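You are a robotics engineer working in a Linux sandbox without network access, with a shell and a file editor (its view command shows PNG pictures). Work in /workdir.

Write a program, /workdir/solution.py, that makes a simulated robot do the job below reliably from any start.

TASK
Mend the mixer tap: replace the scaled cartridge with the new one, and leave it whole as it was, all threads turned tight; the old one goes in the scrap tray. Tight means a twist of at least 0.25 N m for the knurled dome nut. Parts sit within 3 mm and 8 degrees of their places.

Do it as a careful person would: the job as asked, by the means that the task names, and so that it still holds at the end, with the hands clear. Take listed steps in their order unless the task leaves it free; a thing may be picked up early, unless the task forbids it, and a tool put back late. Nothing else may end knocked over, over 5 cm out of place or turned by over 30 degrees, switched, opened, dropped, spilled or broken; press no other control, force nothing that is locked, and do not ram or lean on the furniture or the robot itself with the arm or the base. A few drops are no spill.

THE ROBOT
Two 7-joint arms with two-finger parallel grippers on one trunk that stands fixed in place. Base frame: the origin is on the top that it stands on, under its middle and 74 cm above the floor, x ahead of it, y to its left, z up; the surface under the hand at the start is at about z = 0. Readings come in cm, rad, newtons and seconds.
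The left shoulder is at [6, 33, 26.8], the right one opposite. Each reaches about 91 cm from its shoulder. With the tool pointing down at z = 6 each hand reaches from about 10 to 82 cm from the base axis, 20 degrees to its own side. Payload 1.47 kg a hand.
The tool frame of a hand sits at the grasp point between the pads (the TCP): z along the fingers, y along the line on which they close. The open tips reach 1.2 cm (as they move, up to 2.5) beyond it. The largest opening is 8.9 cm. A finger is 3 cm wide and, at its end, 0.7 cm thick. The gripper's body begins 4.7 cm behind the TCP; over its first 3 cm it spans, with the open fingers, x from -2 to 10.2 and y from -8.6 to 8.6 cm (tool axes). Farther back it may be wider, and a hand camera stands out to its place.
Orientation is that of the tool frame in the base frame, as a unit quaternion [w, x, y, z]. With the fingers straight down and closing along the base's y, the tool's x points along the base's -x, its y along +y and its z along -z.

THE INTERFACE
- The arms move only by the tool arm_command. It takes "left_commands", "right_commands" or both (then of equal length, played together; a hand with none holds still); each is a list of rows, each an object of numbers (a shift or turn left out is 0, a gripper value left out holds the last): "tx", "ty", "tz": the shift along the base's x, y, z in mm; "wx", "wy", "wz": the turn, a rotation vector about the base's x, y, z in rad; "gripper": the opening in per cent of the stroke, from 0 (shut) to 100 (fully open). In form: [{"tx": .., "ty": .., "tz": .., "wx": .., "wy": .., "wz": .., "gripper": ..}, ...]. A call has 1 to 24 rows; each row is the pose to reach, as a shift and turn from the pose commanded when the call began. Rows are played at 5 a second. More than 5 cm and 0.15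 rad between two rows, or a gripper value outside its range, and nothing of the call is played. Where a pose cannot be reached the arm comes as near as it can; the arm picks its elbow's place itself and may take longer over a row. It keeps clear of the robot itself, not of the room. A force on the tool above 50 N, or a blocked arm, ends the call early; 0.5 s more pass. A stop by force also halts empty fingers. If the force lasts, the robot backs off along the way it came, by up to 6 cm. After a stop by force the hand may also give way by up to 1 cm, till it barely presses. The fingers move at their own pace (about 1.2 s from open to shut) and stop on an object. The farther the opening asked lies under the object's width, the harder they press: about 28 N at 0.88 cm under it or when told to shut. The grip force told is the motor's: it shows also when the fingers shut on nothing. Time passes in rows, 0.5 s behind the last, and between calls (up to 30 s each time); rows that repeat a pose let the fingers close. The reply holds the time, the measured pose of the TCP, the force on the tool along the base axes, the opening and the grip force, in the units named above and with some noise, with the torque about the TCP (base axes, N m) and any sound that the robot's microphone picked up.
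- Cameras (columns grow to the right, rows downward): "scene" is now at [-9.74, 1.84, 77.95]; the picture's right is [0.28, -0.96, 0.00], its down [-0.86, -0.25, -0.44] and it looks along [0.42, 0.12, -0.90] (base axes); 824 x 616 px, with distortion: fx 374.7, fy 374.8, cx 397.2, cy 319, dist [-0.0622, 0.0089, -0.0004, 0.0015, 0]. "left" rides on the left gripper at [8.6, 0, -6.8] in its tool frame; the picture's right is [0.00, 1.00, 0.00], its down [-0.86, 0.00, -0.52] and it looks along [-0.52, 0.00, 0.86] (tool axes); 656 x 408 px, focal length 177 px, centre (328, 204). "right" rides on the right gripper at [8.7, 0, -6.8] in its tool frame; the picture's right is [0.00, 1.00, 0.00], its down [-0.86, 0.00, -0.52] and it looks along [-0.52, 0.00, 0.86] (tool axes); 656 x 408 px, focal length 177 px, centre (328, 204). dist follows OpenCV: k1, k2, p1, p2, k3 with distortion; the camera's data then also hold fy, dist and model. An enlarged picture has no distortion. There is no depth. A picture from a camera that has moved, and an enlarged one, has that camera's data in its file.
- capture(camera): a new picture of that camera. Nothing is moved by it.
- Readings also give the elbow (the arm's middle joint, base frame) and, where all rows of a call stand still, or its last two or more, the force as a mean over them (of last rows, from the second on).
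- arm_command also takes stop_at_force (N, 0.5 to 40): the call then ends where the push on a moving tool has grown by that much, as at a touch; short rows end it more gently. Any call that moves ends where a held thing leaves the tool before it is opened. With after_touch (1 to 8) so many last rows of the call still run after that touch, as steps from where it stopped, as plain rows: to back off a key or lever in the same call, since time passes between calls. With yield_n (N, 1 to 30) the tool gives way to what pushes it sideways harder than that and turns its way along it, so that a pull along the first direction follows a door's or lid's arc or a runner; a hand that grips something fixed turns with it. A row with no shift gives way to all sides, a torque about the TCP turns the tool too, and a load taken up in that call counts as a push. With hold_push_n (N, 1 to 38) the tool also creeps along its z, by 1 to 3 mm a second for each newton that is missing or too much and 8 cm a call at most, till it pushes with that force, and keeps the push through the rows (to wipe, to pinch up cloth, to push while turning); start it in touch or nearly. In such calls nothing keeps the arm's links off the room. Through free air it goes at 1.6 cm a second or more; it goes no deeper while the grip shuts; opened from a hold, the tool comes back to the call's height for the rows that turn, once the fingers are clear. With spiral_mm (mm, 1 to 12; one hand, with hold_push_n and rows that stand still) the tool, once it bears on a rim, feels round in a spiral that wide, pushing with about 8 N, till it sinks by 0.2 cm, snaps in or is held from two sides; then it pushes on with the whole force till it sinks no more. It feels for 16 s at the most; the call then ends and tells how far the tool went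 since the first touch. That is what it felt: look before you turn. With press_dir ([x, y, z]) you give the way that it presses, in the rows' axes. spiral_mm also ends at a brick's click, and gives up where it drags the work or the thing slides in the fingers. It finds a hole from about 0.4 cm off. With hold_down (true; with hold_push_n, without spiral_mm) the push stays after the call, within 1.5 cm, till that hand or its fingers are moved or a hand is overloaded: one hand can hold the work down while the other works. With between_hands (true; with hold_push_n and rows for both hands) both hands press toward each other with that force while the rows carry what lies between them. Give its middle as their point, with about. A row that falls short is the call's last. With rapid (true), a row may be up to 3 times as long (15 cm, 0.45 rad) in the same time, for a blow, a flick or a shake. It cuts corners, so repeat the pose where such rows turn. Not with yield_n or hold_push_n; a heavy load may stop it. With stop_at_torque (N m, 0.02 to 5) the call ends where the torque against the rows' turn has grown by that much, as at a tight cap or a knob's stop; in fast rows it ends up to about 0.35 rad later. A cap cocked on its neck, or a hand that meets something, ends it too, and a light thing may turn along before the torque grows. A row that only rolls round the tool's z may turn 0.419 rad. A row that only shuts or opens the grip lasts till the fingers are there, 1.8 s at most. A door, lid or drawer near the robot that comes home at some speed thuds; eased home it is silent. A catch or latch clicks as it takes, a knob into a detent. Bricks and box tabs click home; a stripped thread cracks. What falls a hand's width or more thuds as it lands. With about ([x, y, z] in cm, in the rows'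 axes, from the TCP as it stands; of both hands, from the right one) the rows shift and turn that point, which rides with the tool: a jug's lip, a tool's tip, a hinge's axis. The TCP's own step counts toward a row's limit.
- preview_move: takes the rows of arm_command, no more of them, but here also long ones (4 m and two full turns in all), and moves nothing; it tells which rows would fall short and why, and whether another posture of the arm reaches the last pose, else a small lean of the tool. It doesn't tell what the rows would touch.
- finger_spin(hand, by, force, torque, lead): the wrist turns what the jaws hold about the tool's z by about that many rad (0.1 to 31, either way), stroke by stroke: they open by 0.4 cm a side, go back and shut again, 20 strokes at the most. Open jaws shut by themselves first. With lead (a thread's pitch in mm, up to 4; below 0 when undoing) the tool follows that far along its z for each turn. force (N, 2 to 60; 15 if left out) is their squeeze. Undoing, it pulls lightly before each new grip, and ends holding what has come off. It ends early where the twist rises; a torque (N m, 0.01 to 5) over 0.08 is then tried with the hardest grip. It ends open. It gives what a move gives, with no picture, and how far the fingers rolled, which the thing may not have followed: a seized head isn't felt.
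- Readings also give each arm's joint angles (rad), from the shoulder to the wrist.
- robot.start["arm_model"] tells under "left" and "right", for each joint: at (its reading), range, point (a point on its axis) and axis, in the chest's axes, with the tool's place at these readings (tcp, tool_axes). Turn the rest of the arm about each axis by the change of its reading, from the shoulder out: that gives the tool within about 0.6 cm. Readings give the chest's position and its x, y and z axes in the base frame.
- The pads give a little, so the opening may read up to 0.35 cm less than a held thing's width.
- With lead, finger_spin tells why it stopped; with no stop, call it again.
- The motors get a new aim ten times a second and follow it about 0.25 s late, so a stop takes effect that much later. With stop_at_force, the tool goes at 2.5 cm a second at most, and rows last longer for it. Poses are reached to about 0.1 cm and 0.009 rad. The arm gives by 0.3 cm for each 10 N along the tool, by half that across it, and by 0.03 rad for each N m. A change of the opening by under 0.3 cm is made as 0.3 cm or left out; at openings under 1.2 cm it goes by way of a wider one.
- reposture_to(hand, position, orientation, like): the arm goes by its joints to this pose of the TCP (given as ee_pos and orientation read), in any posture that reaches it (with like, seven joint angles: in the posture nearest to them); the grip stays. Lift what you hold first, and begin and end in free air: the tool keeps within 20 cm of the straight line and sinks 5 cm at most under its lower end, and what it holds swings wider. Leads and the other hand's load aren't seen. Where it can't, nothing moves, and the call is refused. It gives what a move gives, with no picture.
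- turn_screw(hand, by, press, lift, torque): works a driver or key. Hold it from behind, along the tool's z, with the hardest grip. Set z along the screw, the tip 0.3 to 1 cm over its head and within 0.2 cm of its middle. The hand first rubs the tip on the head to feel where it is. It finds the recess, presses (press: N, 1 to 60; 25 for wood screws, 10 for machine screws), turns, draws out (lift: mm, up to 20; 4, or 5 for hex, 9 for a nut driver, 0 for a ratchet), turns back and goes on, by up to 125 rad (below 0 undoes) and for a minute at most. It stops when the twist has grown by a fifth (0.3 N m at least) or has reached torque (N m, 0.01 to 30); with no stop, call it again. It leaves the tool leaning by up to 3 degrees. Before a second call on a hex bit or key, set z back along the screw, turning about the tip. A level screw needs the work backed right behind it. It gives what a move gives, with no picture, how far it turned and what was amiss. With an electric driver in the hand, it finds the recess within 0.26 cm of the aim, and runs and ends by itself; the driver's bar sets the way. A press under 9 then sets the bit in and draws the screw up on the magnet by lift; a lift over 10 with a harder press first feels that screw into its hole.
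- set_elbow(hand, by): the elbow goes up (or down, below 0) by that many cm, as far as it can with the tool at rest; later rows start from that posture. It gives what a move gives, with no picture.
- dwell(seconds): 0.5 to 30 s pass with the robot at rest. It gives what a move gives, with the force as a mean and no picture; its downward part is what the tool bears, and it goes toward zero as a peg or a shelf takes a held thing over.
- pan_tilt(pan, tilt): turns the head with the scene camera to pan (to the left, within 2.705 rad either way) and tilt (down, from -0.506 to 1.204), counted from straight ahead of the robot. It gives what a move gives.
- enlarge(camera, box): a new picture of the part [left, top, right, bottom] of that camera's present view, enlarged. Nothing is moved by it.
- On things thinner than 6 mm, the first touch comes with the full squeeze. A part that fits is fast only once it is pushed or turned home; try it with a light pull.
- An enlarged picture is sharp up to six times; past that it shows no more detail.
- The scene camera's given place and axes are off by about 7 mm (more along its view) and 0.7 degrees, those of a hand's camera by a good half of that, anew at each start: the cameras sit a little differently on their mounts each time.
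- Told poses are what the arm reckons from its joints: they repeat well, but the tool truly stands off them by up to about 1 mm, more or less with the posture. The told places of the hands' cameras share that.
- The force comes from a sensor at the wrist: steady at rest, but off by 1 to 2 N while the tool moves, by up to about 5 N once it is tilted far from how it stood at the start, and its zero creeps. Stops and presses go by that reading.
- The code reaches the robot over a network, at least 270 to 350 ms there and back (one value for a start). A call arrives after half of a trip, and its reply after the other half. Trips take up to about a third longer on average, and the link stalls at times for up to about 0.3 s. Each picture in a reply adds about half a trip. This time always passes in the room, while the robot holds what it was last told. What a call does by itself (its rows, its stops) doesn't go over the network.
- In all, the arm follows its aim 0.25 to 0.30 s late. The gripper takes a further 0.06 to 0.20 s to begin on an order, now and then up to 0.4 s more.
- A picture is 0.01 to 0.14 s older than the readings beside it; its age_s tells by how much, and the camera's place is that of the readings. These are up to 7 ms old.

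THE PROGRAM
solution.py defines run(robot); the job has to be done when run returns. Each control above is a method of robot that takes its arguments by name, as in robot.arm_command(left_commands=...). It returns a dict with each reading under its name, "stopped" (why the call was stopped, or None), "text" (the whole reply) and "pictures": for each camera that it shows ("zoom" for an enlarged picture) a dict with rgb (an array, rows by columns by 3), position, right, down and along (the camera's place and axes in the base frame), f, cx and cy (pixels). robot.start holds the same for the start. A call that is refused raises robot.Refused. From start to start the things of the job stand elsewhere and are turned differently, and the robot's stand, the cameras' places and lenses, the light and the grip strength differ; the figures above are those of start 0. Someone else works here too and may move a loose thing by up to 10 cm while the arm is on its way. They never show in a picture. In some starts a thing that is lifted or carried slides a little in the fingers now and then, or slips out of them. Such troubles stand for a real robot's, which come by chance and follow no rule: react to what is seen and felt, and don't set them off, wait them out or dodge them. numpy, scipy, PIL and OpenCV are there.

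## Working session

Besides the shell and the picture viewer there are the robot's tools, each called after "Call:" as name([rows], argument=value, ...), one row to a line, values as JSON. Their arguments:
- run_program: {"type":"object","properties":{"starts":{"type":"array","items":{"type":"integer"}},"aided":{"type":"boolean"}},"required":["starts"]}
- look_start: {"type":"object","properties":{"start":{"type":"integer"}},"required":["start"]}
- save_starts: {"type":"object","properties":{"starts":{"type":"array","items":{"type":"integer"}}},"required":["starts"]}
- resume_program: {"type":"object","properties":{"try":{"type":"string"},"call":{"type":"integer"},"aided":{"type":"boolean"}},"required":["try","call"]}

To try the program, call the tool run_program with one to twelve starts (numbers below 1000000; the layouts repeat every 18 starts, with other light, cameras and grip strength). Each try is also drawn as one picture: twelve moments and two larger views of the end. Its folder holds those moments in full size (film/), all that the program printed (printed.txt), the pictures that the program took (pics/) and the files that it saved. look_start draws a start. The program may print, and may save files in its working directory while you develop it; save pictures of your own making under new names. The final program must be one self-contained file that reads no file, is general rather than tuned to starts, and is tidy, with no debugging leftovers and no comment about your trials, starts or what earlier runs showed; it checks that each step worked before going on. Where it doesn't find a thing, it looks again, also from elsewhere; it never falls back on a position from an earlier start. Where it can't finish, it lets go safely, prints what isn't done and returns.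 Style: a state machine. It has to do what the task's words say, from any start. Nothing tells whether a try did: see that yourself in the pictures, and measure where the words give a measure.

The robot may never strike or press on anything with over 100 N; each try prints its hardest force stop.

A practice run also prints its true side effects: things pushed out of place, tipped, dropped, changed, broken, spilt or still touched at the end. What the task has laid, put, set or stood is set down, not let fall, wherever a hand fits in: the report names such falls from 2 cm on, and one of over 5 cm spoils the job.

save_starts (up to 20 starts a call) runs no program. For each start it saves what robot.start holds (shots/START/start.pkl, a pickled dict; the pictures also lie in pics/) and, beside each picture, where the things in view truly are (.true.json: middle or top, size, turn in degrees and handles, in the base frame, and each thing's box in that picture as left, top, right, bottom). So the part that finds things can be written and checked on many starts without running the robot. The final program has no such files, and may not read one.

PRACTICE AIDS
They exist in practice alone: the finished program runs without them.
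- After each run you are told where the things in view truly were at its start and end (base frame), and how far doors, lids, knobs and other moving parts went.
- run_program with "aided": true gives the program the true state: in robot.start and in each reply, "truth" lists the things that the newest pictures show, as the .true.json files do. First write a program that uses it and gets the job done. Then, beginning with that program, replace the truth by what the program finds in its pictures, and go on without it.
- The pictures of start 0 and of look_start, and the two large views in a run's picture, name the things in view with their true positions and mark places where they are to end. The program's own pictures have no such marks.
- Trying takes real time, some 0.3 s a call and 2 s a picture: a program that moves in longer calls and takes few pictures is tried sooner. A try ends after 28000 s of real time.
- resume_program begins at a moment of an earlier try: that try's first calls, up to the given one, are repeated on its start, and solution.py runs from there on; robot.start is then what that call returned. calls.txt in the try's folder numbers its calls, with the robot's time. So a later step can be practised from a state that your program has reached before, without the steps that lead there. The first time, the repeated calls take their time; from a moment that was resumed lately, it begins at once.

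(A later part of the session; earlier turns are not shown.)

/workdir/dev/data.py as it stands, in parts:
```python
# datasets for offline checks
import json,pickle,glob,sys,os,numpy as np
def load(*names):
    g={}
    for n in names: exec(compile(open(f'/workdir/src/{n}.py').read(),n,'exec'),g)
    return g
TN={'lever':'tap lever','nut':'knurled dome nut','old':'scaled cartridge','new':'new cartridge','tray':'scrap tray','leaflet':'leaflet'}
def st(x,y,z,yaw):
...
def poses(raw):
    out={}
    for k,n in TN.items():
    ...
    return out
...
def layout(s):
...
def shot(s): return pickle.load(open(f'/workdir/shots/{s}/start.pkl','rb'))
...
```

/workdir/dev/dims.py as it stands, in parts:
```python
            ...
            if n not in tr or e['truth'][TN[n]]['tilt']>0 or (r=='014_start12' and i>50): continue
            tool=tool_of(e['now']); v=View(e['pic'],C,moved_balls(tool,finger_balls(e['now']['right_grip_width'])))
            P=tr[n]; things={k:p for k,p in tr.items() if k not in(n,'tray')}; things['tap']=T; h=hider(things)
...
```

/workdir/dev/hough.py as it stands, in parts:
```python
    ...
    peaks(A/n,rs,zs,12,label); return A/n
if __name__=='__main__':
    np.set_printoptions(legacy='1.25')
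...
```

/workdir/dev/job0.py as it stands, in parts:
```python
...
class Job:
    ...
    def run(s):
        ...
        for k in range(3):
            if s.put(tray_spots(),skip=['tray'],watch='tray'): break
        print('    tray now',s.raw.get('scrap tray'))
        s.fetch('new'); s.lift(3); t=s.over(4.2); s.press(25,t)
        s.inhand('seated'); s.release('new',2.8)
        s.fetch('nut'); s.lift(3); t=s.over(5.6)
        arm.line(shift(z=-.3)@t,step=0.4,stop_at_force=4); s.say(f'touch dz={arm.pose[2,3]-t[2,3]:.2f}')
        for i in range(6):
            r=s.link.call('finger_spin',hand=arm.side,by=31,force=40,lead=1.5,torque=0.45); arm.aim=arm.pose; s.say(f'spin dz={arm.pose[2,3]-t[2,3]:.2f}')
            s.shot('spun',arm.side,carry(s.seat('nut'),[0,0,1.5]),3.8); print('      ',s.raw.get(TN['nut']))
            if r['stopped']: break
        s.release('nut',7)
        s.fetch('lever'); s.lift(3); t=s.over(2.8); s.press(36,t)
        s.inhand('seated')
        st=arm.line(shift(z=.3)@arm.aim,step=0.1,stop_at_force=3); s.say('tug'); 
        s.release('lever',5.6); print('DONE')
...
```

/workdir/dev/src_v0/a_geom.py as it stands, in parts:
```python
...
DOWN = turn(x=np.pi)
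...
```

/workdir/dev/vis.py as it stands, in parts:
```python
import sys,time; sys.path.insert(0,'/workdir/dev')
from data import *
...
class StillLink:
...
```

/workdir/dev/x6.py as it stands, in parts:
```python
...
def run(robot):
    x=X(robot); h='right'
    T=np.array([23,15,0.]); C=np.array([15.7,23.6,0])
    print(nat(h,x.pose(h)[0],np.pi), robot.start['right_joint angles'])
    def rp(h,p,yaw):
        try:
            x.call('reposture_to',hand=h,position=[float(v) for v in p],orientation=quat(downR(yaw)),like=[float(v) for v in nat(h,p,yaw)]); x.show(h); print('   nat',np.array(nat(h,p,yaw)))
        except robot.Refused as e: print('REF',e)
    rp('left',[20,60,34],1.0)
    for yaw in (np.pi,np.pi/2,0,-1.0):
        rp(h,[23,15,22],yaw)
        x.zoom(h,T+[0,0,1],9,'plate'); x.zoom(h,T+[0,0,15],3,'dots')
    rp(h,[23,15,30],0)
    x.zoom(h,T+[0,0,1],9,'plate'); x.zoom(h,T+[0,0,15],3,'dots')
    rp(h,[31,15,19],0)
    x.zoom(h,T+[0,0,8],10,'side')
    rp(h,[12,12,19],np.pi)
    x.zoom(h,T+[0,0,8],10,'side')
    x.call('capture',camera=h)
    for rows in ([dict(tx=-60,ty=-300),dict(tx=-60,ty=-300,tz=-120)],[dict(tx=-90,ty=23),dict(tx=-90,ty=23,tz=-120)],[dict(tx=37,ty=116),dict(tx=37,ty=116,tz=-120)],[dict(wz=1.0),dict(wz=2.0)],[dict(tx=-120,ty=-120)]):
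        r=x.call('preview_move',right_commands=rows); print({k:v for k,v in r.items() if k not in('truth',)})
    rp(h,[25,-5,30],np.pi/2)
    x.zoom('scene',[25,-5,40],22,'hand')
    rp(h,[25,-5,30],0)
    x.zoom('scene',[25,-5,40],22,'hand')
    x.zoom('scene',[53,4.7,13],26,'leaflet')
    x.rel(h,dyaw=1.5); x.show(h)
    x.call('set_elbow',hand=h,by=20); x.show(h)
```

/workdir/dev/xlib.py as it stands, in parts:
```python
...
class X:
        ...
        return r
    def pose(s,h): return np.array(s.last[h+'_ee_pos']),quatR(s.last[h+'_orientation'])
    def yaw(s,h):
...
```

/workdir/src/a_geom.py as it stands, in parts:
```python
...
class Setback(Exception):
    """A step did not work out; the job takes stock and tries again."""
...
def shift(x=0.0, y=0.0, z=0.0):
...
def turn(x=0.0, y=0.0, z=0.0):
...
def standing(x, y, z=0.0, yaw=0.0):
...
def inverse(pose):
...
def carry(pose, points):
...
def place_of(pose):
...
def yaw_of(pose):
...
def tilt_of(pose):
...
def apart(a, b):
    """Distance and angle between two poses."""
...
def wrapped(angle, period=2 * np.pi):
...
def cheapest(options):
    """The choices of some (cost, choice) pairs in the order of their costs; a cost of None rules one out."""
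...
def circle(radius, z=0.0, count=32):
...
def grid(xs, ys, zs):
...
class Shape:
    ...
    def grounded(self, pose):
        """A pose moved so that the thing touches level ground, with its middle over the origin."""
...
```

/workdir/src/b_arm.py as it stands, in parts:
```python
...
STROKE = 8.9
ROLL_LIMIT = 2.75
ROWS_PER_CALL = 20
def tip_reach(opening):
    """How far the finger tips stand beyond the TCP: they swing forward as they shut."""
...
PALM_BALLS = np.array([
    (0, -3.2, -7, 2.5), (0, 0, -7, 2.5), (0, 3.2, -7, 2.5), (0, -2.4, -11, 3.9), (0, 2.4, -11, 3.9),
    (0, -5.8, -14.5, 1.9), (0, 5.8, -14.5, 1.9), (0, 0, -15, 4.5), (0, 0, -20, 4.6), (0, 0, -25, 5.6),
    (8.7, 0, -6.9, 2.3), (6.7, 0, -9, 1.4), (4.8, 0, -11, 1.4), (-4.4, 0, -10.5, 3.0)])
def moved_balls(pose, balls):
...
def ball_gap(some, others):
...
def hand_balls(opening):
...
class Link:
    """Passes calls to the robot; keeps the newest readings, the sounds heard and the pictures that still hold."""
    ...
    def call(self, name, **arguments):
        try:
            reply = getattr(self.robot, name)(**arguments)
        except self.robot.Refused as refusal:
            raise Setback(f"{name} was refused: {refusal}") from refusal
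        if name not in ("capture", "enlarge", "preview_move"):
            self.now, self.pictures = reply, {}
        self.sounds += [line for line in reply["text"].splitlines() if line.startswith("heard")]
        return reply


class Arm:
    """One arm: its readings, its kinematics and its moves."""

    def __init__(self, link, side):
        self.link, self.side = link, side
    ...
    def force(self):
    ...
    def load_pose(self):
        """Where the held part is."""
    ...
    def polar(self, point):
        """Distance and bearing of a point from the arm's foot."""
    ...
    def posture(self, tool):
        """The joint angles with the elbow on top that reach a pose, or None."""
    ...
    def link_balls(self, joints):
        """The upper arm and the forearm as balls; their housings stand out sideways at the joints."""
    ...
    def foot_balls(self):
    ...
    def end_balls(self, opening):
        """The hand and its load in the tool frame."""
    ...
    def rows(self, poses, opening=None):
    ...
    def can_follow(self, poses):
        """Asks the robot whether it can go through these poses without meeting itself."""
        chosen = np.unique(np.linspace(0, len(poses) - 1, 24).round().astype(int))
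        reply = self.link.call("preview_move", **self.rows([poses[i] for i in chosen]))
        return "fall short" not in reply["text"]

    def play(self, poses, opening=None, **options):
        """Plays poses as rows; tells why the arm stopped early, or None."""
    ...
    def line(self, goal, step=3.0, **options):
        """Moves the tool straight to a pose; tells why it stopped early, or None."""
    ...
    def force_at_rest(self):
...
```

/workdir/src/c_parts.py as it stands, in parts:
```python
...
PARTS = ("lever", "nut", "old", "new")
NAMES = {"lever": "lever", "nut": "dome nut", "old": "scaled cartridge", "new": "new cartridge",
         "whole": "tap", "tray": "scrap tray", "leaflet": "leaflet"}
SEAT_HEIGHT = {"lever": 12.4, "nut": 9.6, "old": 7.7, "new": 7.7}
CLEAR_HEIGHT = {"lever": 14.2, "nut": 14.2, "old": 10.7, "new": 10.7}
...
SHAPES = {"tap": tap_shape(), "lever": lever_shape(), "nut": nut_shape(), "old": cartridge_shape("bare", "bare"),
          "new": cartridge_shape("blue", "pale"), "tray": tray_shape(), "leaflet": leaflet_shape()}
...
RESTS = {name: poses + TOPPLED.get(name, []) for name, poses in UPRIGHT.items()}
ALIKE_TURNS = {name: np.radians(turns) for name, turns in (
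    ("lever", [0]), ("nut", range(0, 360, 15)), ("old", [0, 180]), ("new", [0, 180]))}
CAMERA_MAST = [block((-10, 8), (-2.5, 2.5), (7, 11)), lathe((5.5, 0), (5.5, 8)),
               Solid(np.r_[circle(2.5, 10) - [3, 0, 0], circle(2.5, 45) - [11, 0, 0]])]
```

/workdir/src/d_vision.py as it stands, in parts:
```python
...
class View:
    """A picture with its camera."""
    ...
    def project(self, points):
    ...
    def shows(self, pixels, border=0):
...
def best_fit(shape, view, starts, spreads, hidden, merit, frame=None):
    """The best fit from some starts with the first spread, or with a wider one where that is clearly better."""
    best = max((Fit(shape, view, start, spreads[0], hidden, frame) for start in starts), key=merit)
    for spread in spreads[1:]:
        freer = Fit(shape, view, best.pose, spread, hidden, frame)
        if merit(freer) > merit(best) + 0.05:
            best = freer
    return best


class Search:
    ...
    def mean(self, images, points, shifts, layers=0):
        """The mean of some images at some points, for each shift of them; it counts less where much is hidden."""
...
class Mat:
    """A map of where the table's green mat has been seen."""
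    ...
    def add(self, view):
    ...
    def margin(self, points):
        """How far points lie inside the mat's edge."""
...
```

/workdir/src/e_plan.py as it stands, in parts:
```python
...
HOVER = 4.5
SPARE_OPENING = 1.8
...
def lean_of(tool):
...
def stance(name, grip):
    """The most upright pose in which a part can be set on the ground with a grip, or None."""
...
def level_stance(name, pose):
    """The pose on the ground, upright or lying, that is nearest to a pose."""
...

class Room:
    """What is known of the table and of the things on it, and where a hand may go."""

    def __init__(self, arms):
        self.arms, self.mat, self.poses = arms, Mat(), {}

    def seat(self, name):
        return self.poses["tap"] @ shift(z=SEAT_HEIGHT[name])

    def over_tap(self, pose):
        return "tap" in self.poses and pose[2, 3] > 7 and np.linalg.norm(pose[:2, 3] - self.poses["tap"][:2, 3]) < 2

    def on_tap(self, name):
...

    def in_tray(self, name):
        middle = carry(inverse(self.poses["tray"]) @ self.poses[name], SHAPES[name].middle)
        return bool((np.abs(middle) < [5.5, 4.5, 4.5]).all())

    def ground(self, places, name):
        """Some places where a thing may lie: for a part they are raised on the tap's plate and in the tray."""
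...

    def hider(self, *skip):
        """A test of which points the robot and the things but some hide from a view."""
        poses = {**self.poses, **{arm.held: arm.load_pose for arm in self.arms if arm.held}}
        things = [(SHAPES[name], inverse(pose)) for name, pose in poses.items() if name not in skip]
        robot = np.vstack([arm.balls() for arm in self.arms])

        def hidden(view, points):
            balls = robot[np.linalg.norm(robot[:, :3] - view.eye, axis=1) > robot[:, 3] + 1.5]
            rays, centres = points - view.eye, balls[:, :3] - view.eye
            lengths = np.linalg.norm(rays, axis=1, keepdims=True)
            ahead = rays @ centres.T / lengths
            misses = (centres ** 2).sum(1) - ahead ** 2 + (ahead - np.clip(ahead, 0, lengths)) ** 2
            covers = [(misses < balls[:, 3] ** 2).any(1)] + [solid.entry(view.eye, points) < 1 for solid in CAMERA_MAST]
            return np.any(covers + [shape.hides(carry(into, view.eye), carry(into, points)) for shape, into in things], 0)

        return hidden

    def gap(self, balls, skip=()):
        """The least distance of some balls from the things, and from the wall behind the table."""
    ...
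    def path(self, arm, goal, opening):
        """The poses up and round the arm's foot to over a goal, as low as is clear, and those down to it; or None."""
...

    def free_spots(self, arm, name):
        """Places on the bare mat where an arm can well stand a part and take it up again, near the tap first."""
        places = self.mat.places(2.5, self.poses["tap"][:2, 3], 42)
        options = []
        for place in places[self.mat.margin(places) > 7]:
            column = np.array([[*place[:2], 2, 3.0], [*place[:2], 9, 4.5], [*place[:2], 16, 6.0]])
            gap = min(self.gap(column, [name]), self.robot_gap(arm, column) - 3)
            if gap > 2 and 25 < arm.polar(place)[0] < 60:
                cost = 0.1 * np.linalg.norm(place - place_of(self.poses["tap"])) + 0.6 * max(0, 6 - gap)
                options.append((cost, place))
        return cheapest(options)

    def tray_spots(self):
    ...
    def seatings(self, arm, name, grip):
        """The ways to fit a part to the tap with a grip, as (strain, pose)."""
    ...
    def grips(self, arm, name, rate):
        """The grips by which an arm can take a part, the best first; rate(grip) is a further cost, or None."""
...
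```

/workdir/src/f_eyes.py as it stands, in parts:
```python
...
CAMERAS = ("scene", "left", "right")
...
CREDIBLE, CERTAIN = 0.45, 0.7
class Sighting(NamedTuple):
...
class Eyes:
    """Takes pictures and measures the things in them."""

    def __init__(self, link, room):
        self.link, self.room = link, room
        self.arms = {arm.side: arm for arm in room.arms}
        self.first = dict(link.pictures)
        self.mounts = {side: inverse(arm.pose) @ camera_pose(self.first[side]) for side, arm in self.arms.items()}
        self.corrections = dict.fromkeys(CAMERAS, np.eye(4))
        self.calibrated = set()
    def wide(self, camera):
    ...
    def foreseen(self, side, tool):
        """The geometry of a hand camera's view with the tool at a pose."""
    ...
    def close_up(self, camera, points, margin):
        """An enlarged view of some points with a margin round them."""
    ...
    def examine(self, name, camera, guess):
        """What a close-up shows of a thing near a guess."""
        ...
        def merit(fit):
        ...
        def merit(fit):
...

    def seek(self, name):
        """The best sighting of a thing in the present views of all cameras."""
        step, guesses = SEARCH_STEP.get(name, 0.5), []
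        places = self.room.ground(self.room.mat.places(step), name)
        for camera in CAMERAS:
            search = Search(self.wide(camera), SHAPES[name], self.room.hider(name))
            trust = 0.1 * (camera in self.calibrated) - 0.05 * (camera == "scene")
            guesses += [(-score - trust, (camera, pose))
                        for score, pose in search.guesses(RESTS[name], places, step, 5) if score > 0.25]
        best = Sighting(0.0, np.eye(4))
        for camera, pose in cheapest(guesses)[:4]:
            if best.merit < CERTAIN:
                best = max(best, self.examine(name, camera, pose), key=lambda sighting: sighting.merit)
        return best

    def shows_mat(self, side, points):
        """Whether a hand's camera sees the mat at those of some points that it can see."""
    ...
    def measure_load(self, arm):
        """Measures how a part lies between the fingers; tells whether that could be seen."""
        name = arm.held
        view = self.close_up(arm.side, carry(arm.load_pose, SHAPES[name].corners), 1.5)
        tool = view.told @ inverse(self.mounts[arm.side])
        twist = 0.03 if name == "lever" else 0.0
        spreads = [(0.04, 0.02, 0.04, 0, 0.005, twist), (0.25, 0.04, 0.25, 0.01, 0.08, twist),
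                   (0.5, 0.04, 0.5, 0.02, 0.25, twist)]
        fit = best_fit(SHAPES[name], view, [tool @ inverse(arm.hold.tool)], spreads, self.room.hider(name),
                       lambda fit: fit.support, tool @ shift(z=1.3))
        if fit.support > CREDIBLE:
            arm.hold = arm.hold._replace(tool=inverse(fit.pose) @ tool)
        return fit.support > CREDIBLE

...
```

```bash
cd /workdir && python - <<'E'
p='src/f_eyes.py'; s=open(p).read()
s=s.replace("spreads = [(0.04, 0.02, 0.04, 0, 0.005, twist)","spreads = [(0.04, 0.02, 0.3, 0, 0.005, twist)")
open(p,'w').write(s)
p='src/d_vision.py'; s=open(p).read()
s=s.replace("merit(best) + 0.05","merit(best) + 0.06")
open(p,'w').write(s)
p='src/e_plan.py'; s=open(p).read()
s=s.replace('''        self.arms, self.mat, self.poses = arms, Mat(), {}

''','''        self.arms, self.mat, self.poses, self.last_seen = arms, Mat(), {}, {}

    def set_tap(self, pose):
        """Notes the pose of the tap while it is still whole."""
        self.poses["tap"] = pose
        self.poses.update({name: self.seat(name) for name in ("old", "nut", "lever")})

''')
s=s.replace('''    def in_tray(self, name):''','''    def misfit(self, name):
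        """How far a part on the tap is from its seat: aside, up, tilted and turned."""
        pose = inverse(self.seat(name)) @ self.poses[name]
        return Misfit(np.hypot(*pose[:2, 3]), pose[2, 3], tilt_of(pose), wrapped(yaw_of(pose), PERIOD[name]))

    def in_tray(self, name):''')
s=s.replace('''class Room:
''','''class Misfit(NamedTuple):
    aside: float
    up: float
    tilt: float
    yaw: float

    def within(self, up):
        return self.aside < 0.25 and self.up < up and self.tilt < 0.1 and abs(self.yaw) < 0.11


class Room:
''')
open(p,'w').write(s)
p='src/c_parts.py'; s=open(p).read()
s=s.replace('''ALIKE_TURNS = {name: np.radians(turns) for name, turns in (
    ("lever", [0]), ("nut", range(0, 360, 15)), ("old", [0, 180]), ("new", [0, 180]))}
''','''ALIKE_TURNS = {name: np.radians(turns) for name, turns in (
    ("lever", [0]), ("nut", range(0, 360, 15)), ("old", [0, 180]), ("new", [0, 180]), ("tray", [0, 180]))}
PERIOD = {"lever": 2 * np.pi, "nut": 1e-3, "old": np.pi, "new": np.pi}
''')
open(p,'w').write(s)
E
cat > src/g_hands.py <<'E'


# ---------------------------------------------------------------- handling

TRIES = 12
MOST_PUSH = 40.0


class Hands:
    """What the arms can do: go about, look for things, take parts, set them down and press them."""

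    def __init__(self, link, room, eyes):
        self.link, self.room, self.eyes = link, room, eyes
        self.main = room.arms[0]

    # going about

    def check(self, arm, stopped=None):
        """Raises a setback where the load has gone or a move met something."""
        if arm.held and (arm.opening < arm.hold.width - 0.55 or "left the tool" in (stopped or "")):
            name = arm.held
            self.link.call("dwell", seconds=2.0)
            if arm.opening < 0.4:
                self.room.last_seen[name], arm.held, arm.hold = arm.load_pose, None, None
                raise Setback(f"the {NAMES[name]} slipped out of the fingers")
            arm.hold = arm.hold._replace(width=arm.opening, square=False)
            raise Setback(f"the {NAMES[name]} shifted in the fingers")
        if stopped:
            raise Setback(f"a move was stopped: {stopped}")

    def move(self, arm, goal, step=3.0, **options):
        self.check(arm, arm.line(goal, step, **options))

    def feel(self, arm, goal, force, step=0.3):
        """Moves slowly toward a pose; tells whether something was met on the way."""
        stopped = arm.line(goal, step, stop_at_force=force)
        met = "as much as was asked" in (stopped or "")
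        self.check(arm, None if met else stopped)
        return met

    def settle(self, arm):
        arm.settle(np.clip(self.room.gap(moved_balls(arm.aim, arm.end_balls(arm.opening))) / 2, 0.15, 1.5))
        self.check(arm)

    def travel(self, arm, goal, opening=None, then=()):
        """Takes a hand to a pose, if there is a clear way and it can then go on to some more poses."""
        legs = self.room.path(arm, goal, max(arm.opening, opening or 0))
        if legs is None or not arm.can_follow([*legs[0], *legs[1], *then]):
            return False
        for leg in legs:
            self.check(arm, arm.play(leg, opening))
            self.settle(arm)
        if apart(arm.pose, goal)[0] > 0.5:
            raise Setback("the arm fell short of its goal")
        return True

    def travel_to_any(self, arm, goals, opening=None):
        return any(self.travel(arm, goal, opening) for goal in itertools.islice(goals, TRIES))

    def retire(self, arm, places):
        """Takes an arm up and out of the way of work at some places."""
        self.travel_to_any(arm, self.room.retreats(arm, places), STROKE)

    # looking

    def go_look(self, arm, points, rolls, stand):
        """Brings a hand's camera to where it sees some points, at one of some rolls and near a stand from them."""
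        centre, hidden = points.mean(0) * [1, 1, 0], self.room.hider(without=arm)
        options = []
        for (rank, roll), change in itertools.product(enumerate(rolls), grid((0, -6, 6, 14), (0, -6, 6), (0, 4, 9))):
            tool = standing(*centre, arm.polar(centre)[1] + roll) @ shift(*stand + change) @ DOWN
            strain = self.room.strain(arm, tool, STROKE)
            if strain is not None and self.room.gap(moved_balls(tool, hand_balls(STROKE))) > 3:
                view = self.eyes.foreseen(arm.side, tool)
                seen = view.shows(view.project(points), 15) & ~hidden(view, points)
                options.append((strain + 8 * (1 - seen.mean()) + 0.2 * rank + 0.15 * np.linalg.norm(change), tool))
        return self.travel_to_any(arm, cheapest(options), STROKE)

    def outlooks(self, near):
        """Moves the cameras to one outlook after another, at first round a pose if there is one."""
        yield
        height = 28 if {"tap", "leaflet"} <= self.room.poses.keys() else 36
        other = next(arm for arm in self.room.arms if arm is not self.main)
        areas = [] if near is None else [(self.main, place_of(near))]
        areas += [(arm, arm.shoulder + circle(32, count=6)[i]) for i in (0, 1, -1) for arm in (self.main, other)]
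        for arm, centre in areas:
            self.link.call("pan_tilt", pan=float(np.arctan2(centre[1], centre[0] + 10)), tilt=1.1)
            for roll in (0.0, 2.0, -2.0):
                points = self.room.ground(centre + np.r_[circle(8, count=8), circle(16, count=8)], "tap")
                if self.go_look(arm, points + [0, 0, 1.5], roll + np.array([0, 0.4, -0.4]), np.array([10, 0, height])):
                    if height > 30:
                        self.room.mat.add(self.eyes.wide(arm.side))
                    yield
            if arm is other:
                self.retire(arm, [self.main.shoulder + [25, 0, 0], [25, 0, 0]])

    def find(self, name, arm=None):
        """Looks for a thing: with an arm's camera where it should be, then everywhere and from elsewhere."""
        room = self.room
        expected = room.last_seen[name] = room.poses.pop(name, room.last_seen.get(name))
        best = Sighting(0.0, expected)
        if arm is not None:
            best = self.eyes.examine(name, arm.side, expected)
        if best.merit < CREDIBLE:
            for count, _ in enumerate(self.outlooks(expected)):
                best = max(best, self.eyes.seek(name, expected), key=lambda sighting: sighting.merit)
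                if best.merit > max(CREDIBLE, 0.6 - 0.05 * count):
                    break
            else:
                raise Setback(f"the {NAMES[name]} is nowhere to be seen")
        room.poses[name] = best.pose

    def look_at(self, name, height):
        """Takes the working hand to a good view of a thing, and measures it anew."""
        points = carry(self.room.poses[name], SHAPES[name].points[::4])
        self.go_look(self.main, points, np.radians([0, 45, -45, 90, -90, 135, -135]), np.array([6, 0, height]))
        self.find(name, self.main)

    def calibrate(self, arm, name):
        """Looks at the tap from all round with an arm's camera to learn how that is mounted; gives the tap's pose."""
        tap, shots = self.room.poses["tap"], []
        points = carry(tap, SHAPES[name].points[::3])
        for roll, stand in ((-1.9, (-2, 4, 23)), (-0.6, (5, -4, 25)), (0.6, (-2, -4, 23)), (1.9, (5, 4, 25))):
            if self.go_look(arm, points, roll + np.array([0, 0.3, -0.3, 0.6, -0.6]), np.array(stand)):
                hidden = self.room.hider(*("tap", *PARTS) if name == "whole" else ["tap"])
                for area in (circle(8, 1.0), circle(3, SHAPES[name].corners[:, 2].max() - 1.5)):
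                    shots.append((self.eyes.close_up(arm.side, carry(tap, area), 1.5), hidden))
        if len(shots) < 4:
            raise Setback("the tap cannot be seen from enough sides")
        return self.eyes.calibrate(arm.side, SHAPES[name], shots)

    # taking

    def take(self, arm, name, rate):
        """Grips a part in the way that rates best, after a last look at it; tells whether there was a way."""
        for _ in range(5):
            expected = self.room.poses[name]
            for grip in itertools.islice(self.room.grips(arm, name, rate), TRIES):
                tool = expected @ grip.tool
                if self.travel(arm, tool @ shift(z=-HOVER), grip.width + SPARE_OPENING, then=[tool]):
                    break
            else:
                return False
            if not (self.room.on_tap(name) and self.room.misfit(name).within(0.01)):
                self.find(name, arm)
            distance, angle = apart(tool, self.room.poses[name] @ grip.tool)
            if distance < 0.6 and angle < 0.15 and apart(arm.aim, tool)[0] < HOVER + 1:
                self.close_on(arm, name, grip)
                return True
        raise Setback(f"the {NAMES[name]} is not where it was seen")

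    def close_on(self, arm, name, grip):
        tool = self.room.poses[name] @ grip.tool
        self.move(arm, tool @ shift(z=-HOVER))
        met = self.feel(arm, tool, 6, step=1.0) and apart(arm.pose, tool)[0] > 0.25
        if not met:
            arm.grip(0)
        self.room.last_seen[name] = self.room.poses.pop(name)
        if met or abs(arm.opening - grip.width) > 0.4:
            arm.grip(grip.width + SPARE_OPENING)
            self.move(arm, tool @ shift(z=-HOVER))
            raise Setback(f"the fingers missed the {NAMES[name]}")
        arm.held, arm.hold = name, grip

    def lift(self, arm):
        """Raises the load, gently while it is on the tap."""
        name, pose = arm.held, arm.load_pose
        rise = CLEAR_HEIGHT[name] + 0.5 - pose[2, 3] if self.room.over_tap(pose) else 0.0
        if rise > 0 and self.feel(arm, shift(z=rise) @ arm.aim, 10 if name == "nut" else MOST_PUSH):
            raise Setback(f"the {NAMES[name]} does not come off")
        self.move(arm, shift(z=1.0 if rise > 0 else 2.5) @ arm.aim, 1.0)

    # setting down

    def bring_over(self, arm, poses, height):
        """Carries the load to some height over the first of some poses that can be reached, and gives that pose."""
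        for pose in itertools.islice(poses, TRIES):
            tool = pose @ arm.hold.tool
            if self.travel(arm, shift(z=height) @ tool, then=[tool]):
                return pose
        raise Setback(f"there is no way to bring the {NAMES[arm.held]} to its place")

    def lower(self, arm, pose, free):
        """Lowers the load to a pose till it touches, by feel from some height on; gives the height that is left."""
        self.eyes.measure_load(arm)
        tool = pose @ arm.hold.tool
        self.move(arm, shift(z=max(free, arm.aim[2, 3] - tool[2, 3])) @ tool)
        self.move(arm, shift(z=free) @ tool)
        self.feel(arm, shift(z=-1.0) @ tool, 4)
        return arm.pose[2, 3] - tool[2, 3]

    def release(self, arm):
        """Opens the fingers and draws the hand back."""
        name, opening = arm.held, arm.opening + SPARE_OPENING
        self.room.poses[name], arm.held, arm.hold = arm.load_pose, None, None
        arm.grip(opening)
        self.move(arm, arm.aim @ shift(z=-HOVER), 1.5)

    def set_down(self, arm, pose):
        name = arm.held
        if self.lower(arm, pose, 1.2) > 0.8:
            raise Setback(f"something is in the way of the {NAMES[name]}")
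        self.release(arm)
        self.find(name, arm)

    def park(self, arm):
        """Stands the load, as upright as its grip allows, on a bare place where the working hand can take it."""
        name, grip = arm.held, arm.hold
        pose = stance(name, grip)
        pose = level_stance(name, arm.load_pose) if pose is None else pose
        spots = self.room.free_spots(self.main, name)
        for _ in range(4):
            placed = self.bring_over(arm, (each for _, each in self.room.placings(arm, name, grip, pose, spots, 2.5)), 7.5)
            under = carry(placed, SHAPES[name].corners[::3]) * [1, 1, 0]
            if self.eyes.shows_mat(arm.side, (under[:, None] + circle(1.5, count=4)).reshape(-1, 3)):
                self.set_down(arm, placed)
                return
            spots = [spot for spot in spots if np.linalg.norm(spot[:2] - placed[:2, 3]) > 10]
        raise Setback(f"there is no bare place for the {NAMES[name]}")

    # getting a part into the right grip

    def fetch(self, name, rate):
        """Takes a part up in the working hand, after standing it elsewhere or otherwise as long as no grip rates."""
        for _ in range(6):
            if self.take(self.main, name, rate):
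                self.lift(self.main)
                return
            self.rearrange(name)
        raise Setback(f"the {NAMES[name]} cannot be got into the right grip")

    def rearrange(self, name):
        def rate(grip):
            pose = stance(name, grip)
            return None if pose is None else 8 * tilt_of(pose) + 4 * carry(pose, SHAPES[name].middle)[2]

        if self.take(self.main, name, rate):
            self.lift(self.main)
            self.park(self.main)
            return
        other = next(arm for arm in self.room.arms if arm is not self.main)
        places = [place_of(self.room.poses[each]) for each in ("tap", name)]
        self.retire(self.main, places)
        try:
            if other.side not in self.eyes.calibrated:
                self.calibrate(other, "tap")
            if not self.take(other, name, rate):
                raise Setback(f"the {NAMES[name]} lies where no hand can take it")
            self.lift(other)
            self.park(other)
        finally:
            if not other.held:
                self.retire(other, [place_of(pose) for pose in self.room.poses.values()])

    # pressing and turning

    def press(self, arm, enough):
        """Pushes down step by step, giving way sideways, till enough(push) holds or the push is as hard as is safe."""
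        zero, felt = arm.force_at_rest(), np.zeros(3)
        for _ in range(30):
            if enough(felt[2]) or felt[2] > MOST_PUSH:
                break
            sink = np.clip(0.03 * (MOST_PUSH + 2 - felt[2]), 0.05, 0.25 if arm.held else 0.12)
            self.check(arm, arm.play([shift(*0.012 * felt[:2], -sink) @ arm.aim] * 3))
            felt = arm.force - zero
        self.check(arm, arm.play([arm.pose] * 3))

    def spin(self, arm, way, **options):
        """Turns what the fingers hold, stroke by stroke, till that stops; tells why, or None."""
        for _ in range(4):
            reply = self.link.call("finger_spin", hand=arm.side, by=31 * way, force=40, lead=1.5 * way, **options)
            arm.aim = arm.pose
            if reply["stopped"]:
                return reply["stopped"]
        return None
E
cat > src/h_job.py <<'E'


# ---------------------------------------------------------------- the job

TIGHT_TWIST = 0.45
MOST_VISITS = 7
STEPS = {"survey": "finding the things", "measure_tap": "measuring the tap", "remove_lever": "taking the lever off",
         "remove_nut": "undoing the dome nut", "scrap_old": "putting the scaled cartridge in the tray",
         "fit_cartridge": "fitting the new cartridge", "fit_nut": "setting the dome nut on",
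         "tighten_nut": "tightening the dome nut", "fit_lever": "setting the lever on",
         "latch_lever": "pressing the lever home", "inspect": "the last look"}


class Job:
    """A state machine: each state is a method that does one step, checks it and names the next state."""

    def __init__(self, robot):
        self.link = Link(robot)
        self.room = Room([Arm(self.link, side) for side in ("right", "left")])
        self.eyes = Eyes(self.link, self.room)
        self.hands = Hands(self.link, self.room, self.eyes)
        self.mended = False

    @property
    def arm(self):
        return self.hands.main

    def run(self):
        state, visits, shaken = "survey", Counter(), False
        while state != "done" and visits[state] < MOST_VISITS:
            visits[state] += 1
            try:
                if shaken:
                    self.take_stock()
                state, shaken = getattr(self, state)(), False
            except Setback as setback:
                print(f"Setback in {STEPS[state]}: {setback}.")
                shaken = True
        self.withdraw()
        if state == "done":
            print("The tap is mended.")
        else:
            print("Not done:", "; ".join(list(STEPS.values())[list(STEPS).index(state):]))

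    def empty(self, arm):
        """Lets go of a part where it sits on the tap, else sets it down on the mat."""
        pose = arm.load_pose
        if self.room.over_tap(pose) and pose[2, 3] < SEAT_HEIGHT[arm.held] + 0.8:
            self.hands.release(arm)
        else:
            self.hands.lift(arm)
            self.hands.park(arm)

    def take_stock(self):
        """After a setback: empties the hands and finds the things that have gone."""
        for arm in self.room.arms:
            if arm.held:
                self.empty(arm)
        for name in (*PARTS, "tray") if "tap" in self.room.poses else ():
            if name not in self.room.poses:
                self.hands.find(name)

    def withdraw(self):
        """Leaves both hands empty and clear of the things."""
        for arm in self.room.arms:
            try:
                if arm.held:
                    self.empty(arm)
            except Setback:
                if arm.held:
                    arm.line(shift(z=-arm.aim[2, 3]) @ arm.aim, 0.5, stop_at_force=4)
                    arm.held = None
                    arm.grip(arm.opening + SPARE_OPENING)
            if arm.aim[2, 3] < 30:
                arm.line(shift(z=30 - arm.aim[2, 3]) @ arm.aim, stop_at_force=10)

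    def fetch_to_fit(self, name):
        """Takes a part in a grip with which it can be fitted, holds it over the tap and lowers it till it touches."""
        def rate(grip):
            return next(self.room.seatings(self.arm, name, grip), [None])[0] if grip.square else None

        self.hands.fetch(name, rate)
        rim = CLEAR_HEIGHT[name] - SEAT_HEIGHT[name]
        seats = (seat for _, seat in self.room.seatings(self.arm, name, self.arm.hold))
        seat = self.hands.bring_over(self.arm, seats, rim + 1.5)
        return self.hands.lower(self.arm, seat, rim + 0.6)

    def height_left(self, name):
        return self.arm.load_pose[2, 3] - SEAT_HEIGHT[name]

    def feel_for_hole(self):
        stopped = self.arm.play([self.arm.aim] * 3, hold_push_n=8, spiral_mm=3)
        self.hands.check(self.arm, stopped if "left the tool" in (stopped or "") else None)

    def let_go_and_look(self, name):
        self.hands.release(self.arm)
        self.hands.find(name, self.arm)

    def sits(self, name, up):
        return self.room.on_tap(name) and self.room.misfit(name).within(up)

    # the states

    def survey(self):
        room = self.room
        for camera in CAMERAS:
            room.mat.add(self.eyes.wide(camera))
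        for name in ("leaflet", "whole", "tray", "new"):
            if name not in room.poses:
                self.hands.find(name)
        room.set_tap(room.poses.pop("whole"))
        return "measure_tap"

    def measure_tap(self):
        room = self.room
        work = [place_of(room.poses[name]) for name in ("tap", "tap", "tap", "tray", "new")]
        self.hands.main, idle = sorted(room.arms, key=lambda arm: sum(
            max(0, 25 - reach, reach - 58) + 0.01 * abs(reach - 40) for reach, _ in map(arm.polar, work)))
        self.hands.retire(idle, work)
        room.set_tap(self.hands.calibrate(self.arm, "whole"))
        self.hands.look_at("leaflet", 34)
        return "remove_lever"

    def remove_lever(self):
        if self.room.on_tap("lever"):
            self.hands.fetch("lever", lambda grip: 0.0 if grip.square else 10.0)
            self.hands.park(self.arm)
        return "remove_nut"

    def remove_nut(self):
        if self.room.on_tap("nut"):
            if not self.hands.take(self.arm, "nut", lambda grip: 0.0 if grip.square else None):
                raise Setback("the dome nut is out of reach")
            if "come off" not in (self.hands.spin(self.arm, -1) or ""):
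                self.let_go_and_look("nut")
                raise Setback("the dome nut is still on its thread")
            self.hands.lift(self.arm)
            self.hands.park(self.arm)
        return "scrap_old"

    def scrap_old(self):
        room, arm = self.room, self.arm

        def placings(grip):
            pose = level_stance("old", room.poses["old"] if "old" in room.poses else arm.load_pose)
            return room.placings(arm, "old", grip, pose, room.tray_spots(), 0.5)

        if not room.in_tray("old"):
            self.hands.fetch("old", lambda grip: next(placings(grip), [None])[0])
            for _ in range(3):
                tray = room.poses["tray"]
                pose = self.hands.bring_over(arm, (each for _, each in placings(arm.hold)), 7.5)
                sighting = self.eyes.examine("tray", arm.side, tray)
                if sighting.merit < CREDIBLE:
                    room.last_seen["tray"] = room.poses.pop("tray")
                    raise Setback("the scrap tray is not where it was")
                room.poses["tray"] = sighting.pose
                if apart(tray, sighting.pose)[0] < 0.5:
                    break
            self.hands.set_down(arm, pose)
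            if not room.in_tray("old"):
                raise Setback("the scaled cartridge is not in the tray")
        return "inspect" if self.mended else "fit_cartridge"

    def fit_cartridge(self):
        if not self.sits("new", 0.2):
            if self.fetch_to_fit("new") > 2.6:
                self.feel_for_hole()
            if self.height_left("new") > 2.6:
                raise Setback("the new cartridge does not find the bore")
            self.hands.press(self.arm, lambda push: push > 25 and self.height_left("new") < 0.15)
            self.let_go_and_look("new")
            if not self.sits("new", 0.2):
                raise Setback("the new cartridge is not down in its seat")
        return "fit_nut"

    def fit_nut(self):
        if not self.sits("nut", 0.8):
            if self.fetch_to_fit("nut") > 0.85:
                self.feel_for_hole()
            self.let_go_and_look("nut")
            if not self.sits("nut", 0.8):
                raise Setback("the dome nut does not sit square on its thread")
        return "tighten_nut"

    def tighten_nut(self):
        room = self.room
        room.poses["nut"] = shift(z=room.misfit("nut").up) @ room.seat("nut")
        if not self.hands.take(self.arm, "nut", lambda grip: 0.0 if grip.square else None):
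            raise Setback("the dome nut is out of reach")
        stopped = self.hands.spin(self.arm, 1, torque=TIGHT_TWIST)
        self.let_go_and_look("nut")
        if "rose to the torque" not in (stopped or "") or not self.sits("nut", 0.18):
            print("The dome nut did not run down tight; it is taken off again.")
            return "remove_nut"
        return "fit_lever"

    def fit_lever(self):
        if not self.sits("lever", 0.6):
            if self.fetch_to_fit("lever") > 1.0:
                self.feel_for_hole()
            self.let_go_and_look("lever")
            if not self.sits("lever", 0.6):
                raise Setback("the lever does not sit on the stem")
        return "latch_lever"

    def latch_lever(self):
        room, arm = self.room, self.arm
        top = room.seat("lever") @ shift(z=2.56 + tip_reach(0))
        tools = cheapest((strain if strain is None else strain + abs(np.sin(yaw)), tool)
                         for yaw in np.radians(range(0, 360, 30)) for tool in [top @ turn(z=yaw) @ DOWN]
                         for strain in [room.strain(arm, tool, 0, ["lever"])])
        if not self.hands.travel_to_any(arm, [shift(z=2.5) @ tool for tool in tools]):
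            raise Setback("the lever is out of reach")
        arm.grip(0)
        self.link.sounds.clear()
        if self.hands.feel(arm, shift(z=-3.0) @ arm.aim, 3):
            self.hands.press(arm, lambda push: self.link.heard("snap"))
        self.hands.move(arm, shift(z=2.5) @ arm.aim)
        arm.grip(STROKE)
        self.hands.find("lever", arm)
        if not (self.link.heard("snap") or self.lever_holds()) or not self.sits("lever", 0.2):
            return "fit_lever"
        self.mended = True
        return "inspect"

    def lever_holds(self):
        """Tries the lever with a light pull."""
        if not self.hands.take(self.arm, "lever", lambda grip: 0.0 if grip.square else None):
            raise Setback("the lever is out of reach")
        start, zero = self.arm.aim, self.arm.force_at_rest()
        for rise in np.arange(0.04, 0.3, 0.04):
            self.arm.play([shift(z=rise) @ start] * 3)
            pull = zero[2] - self.arm.force[2]
            if pull > 3.5:
                break
        self.hands.feel(self.arm, start, 8, step=0.1)
        self.let_go_and_look("lever")
        return pull > 3.5 and not self.link.heard("pop")

    def inspect(self):
        self.hands.look_at("old", 22)
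        sighting = self.eyes.examine("tray", self.arm.side, self.room.poses["tray"])
        if sighting.merit > CREDIBLE:
            self.room.poses["tray"] = sighting.pose
        return "done" if self.room.in_tray("old") else "scrap_old"


def run(robot):
    Job(robot).run()
E
python - <<'E'
p='/workdir/src/b_arm.py'; s=open(p).read()
s=s.replace('''        return reply


class Arm:''','''        return reply

    def heard(self, sound):
        return any(sound in line for line in self.sounds)


class Arm:''')
open(p,'w').write(s)
p='/workdir/src/e_plan.py'; s=open(p).read()
s=s.replace('''    def hider(self, *skip):
        """A test of which points the robot and the things but some hide from a view."""''','''    def hider(self, *skip, without=None):
        """A test of which points the robot (without one arm) and the things (but some) hide from a view."""''')
s=s.replace("robot = np.vstack([arm.balls() for arm in self.arms])","robot = np.vstack([arm.foot_balls() if arm is without else arm.balls() for arm in self.arms])")
s=s.replace('''    def free_spots(self''','''    def retreats(self, arm, places):
        """High poses of a hand, those first at which its arm is far from the air over some places."""
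        air = np.array([[x, y, z, 0] for x, y, _ in places for z in range(10, 61, 10)])
        options = []
        for reach, bearing in itertools.product((26, 36), np.radians(np.arange(-135, 136, 15))):
            tool = standing(*arm.shoulder[:2], 38, bearing) @ shift(x=reach) @ DOWN
            strain = self.strain(arm, tool, STROKE)
            if strain is not None:
                balls = np.r_[arm.link_balls(arm.posture(tool))[4:], moved_balls(tool, PALM_BALLS)]
                outside = self.mat.margin(place_of(tool)) == 0
                options.append((strain + 3 * outside + 0.02 * apart(tool, arm.aim)[0]
                                - 0.25 * min(28, ball_gap(balls[-len(PALM_BALLS) - 4:], air))
                                - 0.25 * min(14, ball_gap(balls, air)), tool))
        return cheapest(options)

    def free_spots(self''')
open(p,'w').write(s)
p='/workdir/src/f_eyes.py'; s=open(p).read()
s=s.replace('''    def seek(self, name):
        """The best sighting of a thing in the present views of all cameras."""''','''    def seek(self, name, near):
        """The best sighting of a thing in the present views of all cameras; near is where it was last, or None."""''')
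s=s.replace('''        best = Sighting(0.0, np.eye(4))
''','''        best = Sighting(0.0, np.eye(4))
        if name in PARTS and near is not None and self.room.over_tap(near):
            guesses += [(-1.0, (side, self.room.seat(name))) for side in self.calibrated]
''')
open(p,'w').write(s)
E
```

```text
(no output)
```

```bash
cd /workdir && python - <<'E'
p='src/g_hands.py'; s=open(p).read()
s=s.replace("if not (self.room.on_tap(name) and self.room.misfit(name).within(0.01)):","if not self.room.on_tap(name) or self.room.misfit(name).aside > 1e-6:")
open(p,'w').write(s)
p='src/f_eyes.py'; s=open(p).read()
s=s.replace("if name in PARTS and near is not None and self.room.over_tap(near):","if name in PARTS and near is not None and self.room.over_tap(near, 8):")
open(p,'w').write(s)
p='src/e_plan.py'; s=open(p).read()
s=s.replace('''    def over_tap(self, pose):
        return "tap" in self.poses and pose[2, 3] > 7 and np.linalg.norm(pose[:2, 3] - self.poses["tap"][:2, 3]) < 2''','''    def over_tap(self, pose, aside=2):
        return "tap" in self.poses and pose[2, 3] > 7 and np.hypot(*(pose - self.poses["tap"])[:2, 3]) < aside''')
open(p,'w').write(s)
E
cat > dev/fake.py <<'E'
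# kinematic stand-in for the robot: checks planning and job logic offline (vision = truth)
import sys,time,copy,traceback; sys.path.insert(0,'/workdir/dev')
import vis; from vis import *
G=Job.run.__globals__
class Fake:
    class Refused(Exception): pass
    def __init__(s,n,verbose=False):
        s.start=shot(n); s.now={k:v for k,v in s.start.items()}; l=StillLink(s.start); s.model={a:Arm(l,a) for a in('left','right')}
        s.cmd={a:m.pose for a,m in s.model.items()}; s.t=0; s.calls=Counter(); s.verbose=verbose
        lay=layout(n); s.true={k:lay[k] for k in('tap','tray','new','leaflet') if k in lay}
        if 'tray' not in s.true: s.true['tray']={4:standing(25,3,0,.3),9:standing(40,-45,0,.3),15:standing(20,0,0,.3)}[n%18]
        for k in('old','nut','lever'): s.true[k]=s.true['tap']@shift(z=SEAT_HEIGHT[k])
        s.true['whole']=s.true['tap']; s.mingap=99
    def reply(s,text='',stopped=None): return {**s.now,'t':s.t,'text':text,'stopped':stopped,'pictures':{}}
    def poses(s,side,rows):
        out=[]
        for r in rows:
            P=turn(r['wx'],r['wy'],r['wz'])@s.cmd[side]; P[:3,3]=s.cmd[side][:3,3]+np.array([r['tx'],r['ty'],r['tz']])/10; out.append(P)
        return out
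    def set(s,side,P):
        s.cmd[side]=P; s.now[side+'_ee_pos']=list(P[:3,3]); s.now[side+'_orientation']=list(np.roll(Rotation.from_matrix(P[:3,:3]).as_quat(),1))
        j=s.model[side].posture(P)
        if j is not None: s.now[side+'_joint angles']=list(j)
    def arm_command(s,left_commands=None,right_commands=None,**o):
        side='left' if left_commands else 'right'; rows=left_commands or right_commands; ps=s.poses(side,rows); s.t+=.2*len(rows)+.8
        for a,b in zip([s.cmd[side]]+ps,ps):
            d,an=apart(a,b)
            if d>5 or an>.15: raise s.Refused(f'row too long {d:.1f} {an:.2f}')
        s.set(side,ps[-1])
        if 'gripper' in rows[-1]: s.now[side+'_grip_width']=rows[-1]['gripper']*STROKE/100 or s.width
        return s.reply()
    def preview_move(s,left_commands=None,right_commands=None):
        side='left' if left_commands else 'right'; ps=s.poses(side,left_commands or right_commands); s.t+=.3
        old=G['ROLL_LIMIT']; G['ROLL_LIMIT']=3.0; bad=[p for p in ps[::2]+ps[-1:] if s.model[side].posture(p) is None]; G['ROLL_LIMIT']=old
        if bad and s.verbose: print('      preview short',place_of(bad[0]))
        s.calls['short']+=bool(bad)
        return s.reply('fall short' if bad else 'ok')
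    def reposture_to(s,**k): s.t+=1; return s.reply()
    def dwell(s,seconds): return s.reply()
    def pan_tilt(s,**k): return s.reply()
def install(job,fake,events):
    room,eyes,hands=job.room,job.eyes,job.hands; true=fake.true
    def sighting(name,guess):
        P=true[name]
        if guess is not None: P=min((P@turn(z=a) for a in ALIKE_TURNS.get(name,[0])),key=lambda e:apart(e,guess)[1])
        return Sighting(.9,P)
    eyes.wide=lambda c:View(fake.start['pictures'][c]); eyes.close_up=lambda *a:None
    eyes.examine=lambda n,c,g:sighting(n,g) if apart(true[n],g)[0]<4 else Sighting(0,g); eyes.seek=sighting
    eyes.shows_mat=lambda *a:True; eyes.measure_load=lambda a:True
    eyes.calibrate=lambda side,sh,shots:(eyes.calibrated.add(side),fake.calls.update(shots=len(shots)),true['tap'])[2]
    close_on=hands.close_on
    def close(arm,name,grip):
        fake.width=grip.width; close_on(arm,name,grip); fake.width=0
        if fake.verbose: print(f'   {fake.t:.0f} {arm.side} takes {name} at',place_of(true[name]),'tilt',round(np.degrees(tilt_of(true[name]))),'lean',round(np.degrees(lean_of(arm.pose))),'roll',round(arm.roll(arm.pose),1),'w',grip.width)
    hands.close_on=close
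    def feel(arm,goal,force,step=.3):
        down=arm.held and goal[2,3]<arm.aim[2,3]-.5
        arm.line(shift(z=1.0)@goal if down else goal,step); return bool(down)
    hands.feel=feel; hands.press=lambda arm,enough:job.link.sounds.append('heard: snap')
    hands.spin=lambda arm,way,**o:'come off' if way<0 else 'rose to the torque'
    release=hands.release
    def rel(arm):
        n=arm.held; P=arm.load_pose
        if not room.over_tap(P):
            t=np.degrees(tilt_of(P)); m=carry(P,SHAPES[n].middle); z=room.ground([m],n)[0,2]
            if t<35: Q=turn(z=yaw_of(P))
            elif n=='lever': Q=min(TOPPLED[n],key=lambda r:apart(r,P)[1])
            else: Q=level_stance(n,P)
            P=shift(*m[:2],z)@SHAPES[n].grounded(Q@shift(*-np.zeros(3)))
        true[n]=P; release(arm); fake.calls['puts']+=1
        if fake.verbose: print(f'   {fake.t:.0f} puts {n} at',place_of(P),'tilt',round(np.degrees(tilt_of(arm.aim@inverse(np.eye(4))))),round(np.degrees(tilt_of(P))))
    hands.release=rel
    for state,f in events.items():
        def wrap(state=state,f=f,old=getattr(job,state),done=[]):
            if not done: done.append(1); f(job,fake)
            return old()
        setattr(job,state,wrap)
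def play(n,events={},verbose=False):
    fake=Fake(n,verbose); fake.width=0; job=Job(fake); install(job,fake,events); t0=time.time(); out=[]
    G['print']=lambda *a:(out.append(' '.join(map(str,a))),verbose and print(*a))
    try: job.run()
    except Exception: out.append(traceback.format_exc()[-900:])
    print(n,job.arm.side,f'sim {fake.t:.0f}s cpu {time.time()-t0:.0f}s',dict(fake.calls),out[:3],out[3:][-1:],flush=True)
    return job,fake
if __name__=='__main__':
    for n in map(int,sys.argv[1:]): play(n,verbose=len(sys.argv)<4)
E
cd dev; python fake.py 3 0
```

```text
   43 right takes lever at [23.  15.  12.4] tilt 0 lean 0 roll 0.3 w 3.8
   61 puts lever at [36.21 -0.68  0.  ] tilt 180 0
   72 right takes nut at [23.  15.   9.6] tilt 0 lean 0 roll 0.1 w 5.25
   90 puts nut at [10. 15.  0.] tilt 180 0
   100 right takes old at [23.  15.   7.7] tilt 0 lean 0 roll 0.3 w 1.0
   116 puts old at [ 29.2 -13.9   0.4] tilt 180 0
      preview short [20.33 22.44 32.85]
      preview short [23.01 17.78 40.35]
   130 right takes new at [15.7 23.6  0. ] tilt 0 lean 15 roll 0.6 w 1.0
   149 puts new at [ 42.5 -12.5   0. ] tilt 165 0
   158 right takes new at [ 42.5 -12.5   0. ] tilt 0 lean 0 roll -1.6 w 1.0
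   175 puts new at [23.  15.   7.7] tilt 180 0
   186 right takes nut at [10. 15.  0.] tilt 0 lean 0 roll 1.6 w 5.25
   205 puts nut at [23.  15.   9.6] tilt 180 0
   212 right takes nut at [23.  15.   9.6] tilt 0 lean 0 roll 0.1 w 5.25
   214 puts nut at [23.  15.   9.6] tilt 180 0
   225 right takes lever at [36.21 -0.68  0.  ] tilt 0 lean 0 roll -2.0 w 3.8
   242 puts lever at [23.  15.  12.4] tilt 180 0
   261 right takes lever at [23.  15.  12.4] tilt 0 lean 0 roll 0.3 w 3.8
   276 puts lever at [23.  15.  12.4] tilt 180 0
   296 right takes lever at [23.  15.  12.4] tilt 0 lean 0 roll 0.3 w 3.8
   311 puts lever at [23.  15.  12.4] tilt 180 0
   330 right takes lever at [23.  15.  12.4] tilt 0 lean 0 roll 0.3 w 3.8
   345 puts lever at [23.  15.  12.4] tilt 180 0
   364 right takes lever at [23.  15.  12.4] tilt 0 lean 0 roll 0.3 w 3.8
   379 puts lever at [23.  15.  12.4] tilt 180 0
   399 right takes lever at [23.  15.  12.4] tilt 0 lean 0 roll 0.3 w 3.8
   414 puts lever at [23.  15.  12.4] tilt 180 0
   433 right takes lever at [23.  15.  12.4] tilt 0 lean 0 roll 0.3 w 3.8
   448 puts lever at [23.  15.  12.4] tilt 180 0
   468 right takes lever at [23.  15.  12.4] tilt 0 lean 0 roll 0.3 w 3.8
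   483 puts lever at [23.  15.  12.4] tilt 180 0
Not done: setting the lever on; pressing the lever home; the last look
3 right sim 484s cpu 65s {'short': 2, 'shots': 8, 'puts': 15} ['Not done: setting the lever on; pressing the lever home; the last look'] []
   49 right takes lever at [18.  25.  12.4] tilt 0 lean 52 roll -2.8 w 3.8
   67 puts lever at [30.46 -0.23  0.  ] tilt 145 0
Setback in undoing the dome nut: the dome nut is out of reach.
Setback in undoing the dome nut: the dome nut is out of reach.
Setback in undoing the dome nut: the dome nut is out of reach.
Setback in undoing the dome nut: the dome nut is out of reach.
Setback in undoing the dome nut: the dome nut is out of reach.
Setback in undoing the dome nut: the dome nut is out of reach.
Setback in undoing the dome nut: the dome nut is out of reach.
Not done: undoing the dome nut; putting the scaled cartridge in the tray; fitting the new cartridge; setting the dome nut on; tightening the dome nut; setting the lever on; pressing the lever home; the last look
0 right sim 69s cpu 5s {'short': 0, 'shots': 8, 'puts': 1} ['Setback in undoing the dome nut: the dome nut is out of reach.', 'Setback in undoing the dome nut: the dome nut is out of reach.', 'Setback in undoing the dome nut: the dome nut is out of reach.'] ['Not done: undoing the dome nut; putting the scaled cartridge in the tray; fitting the new cartridge; setting the dome nut on; tightening the dome nut; setting the lever on; pressing the lever home; the last look']
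```

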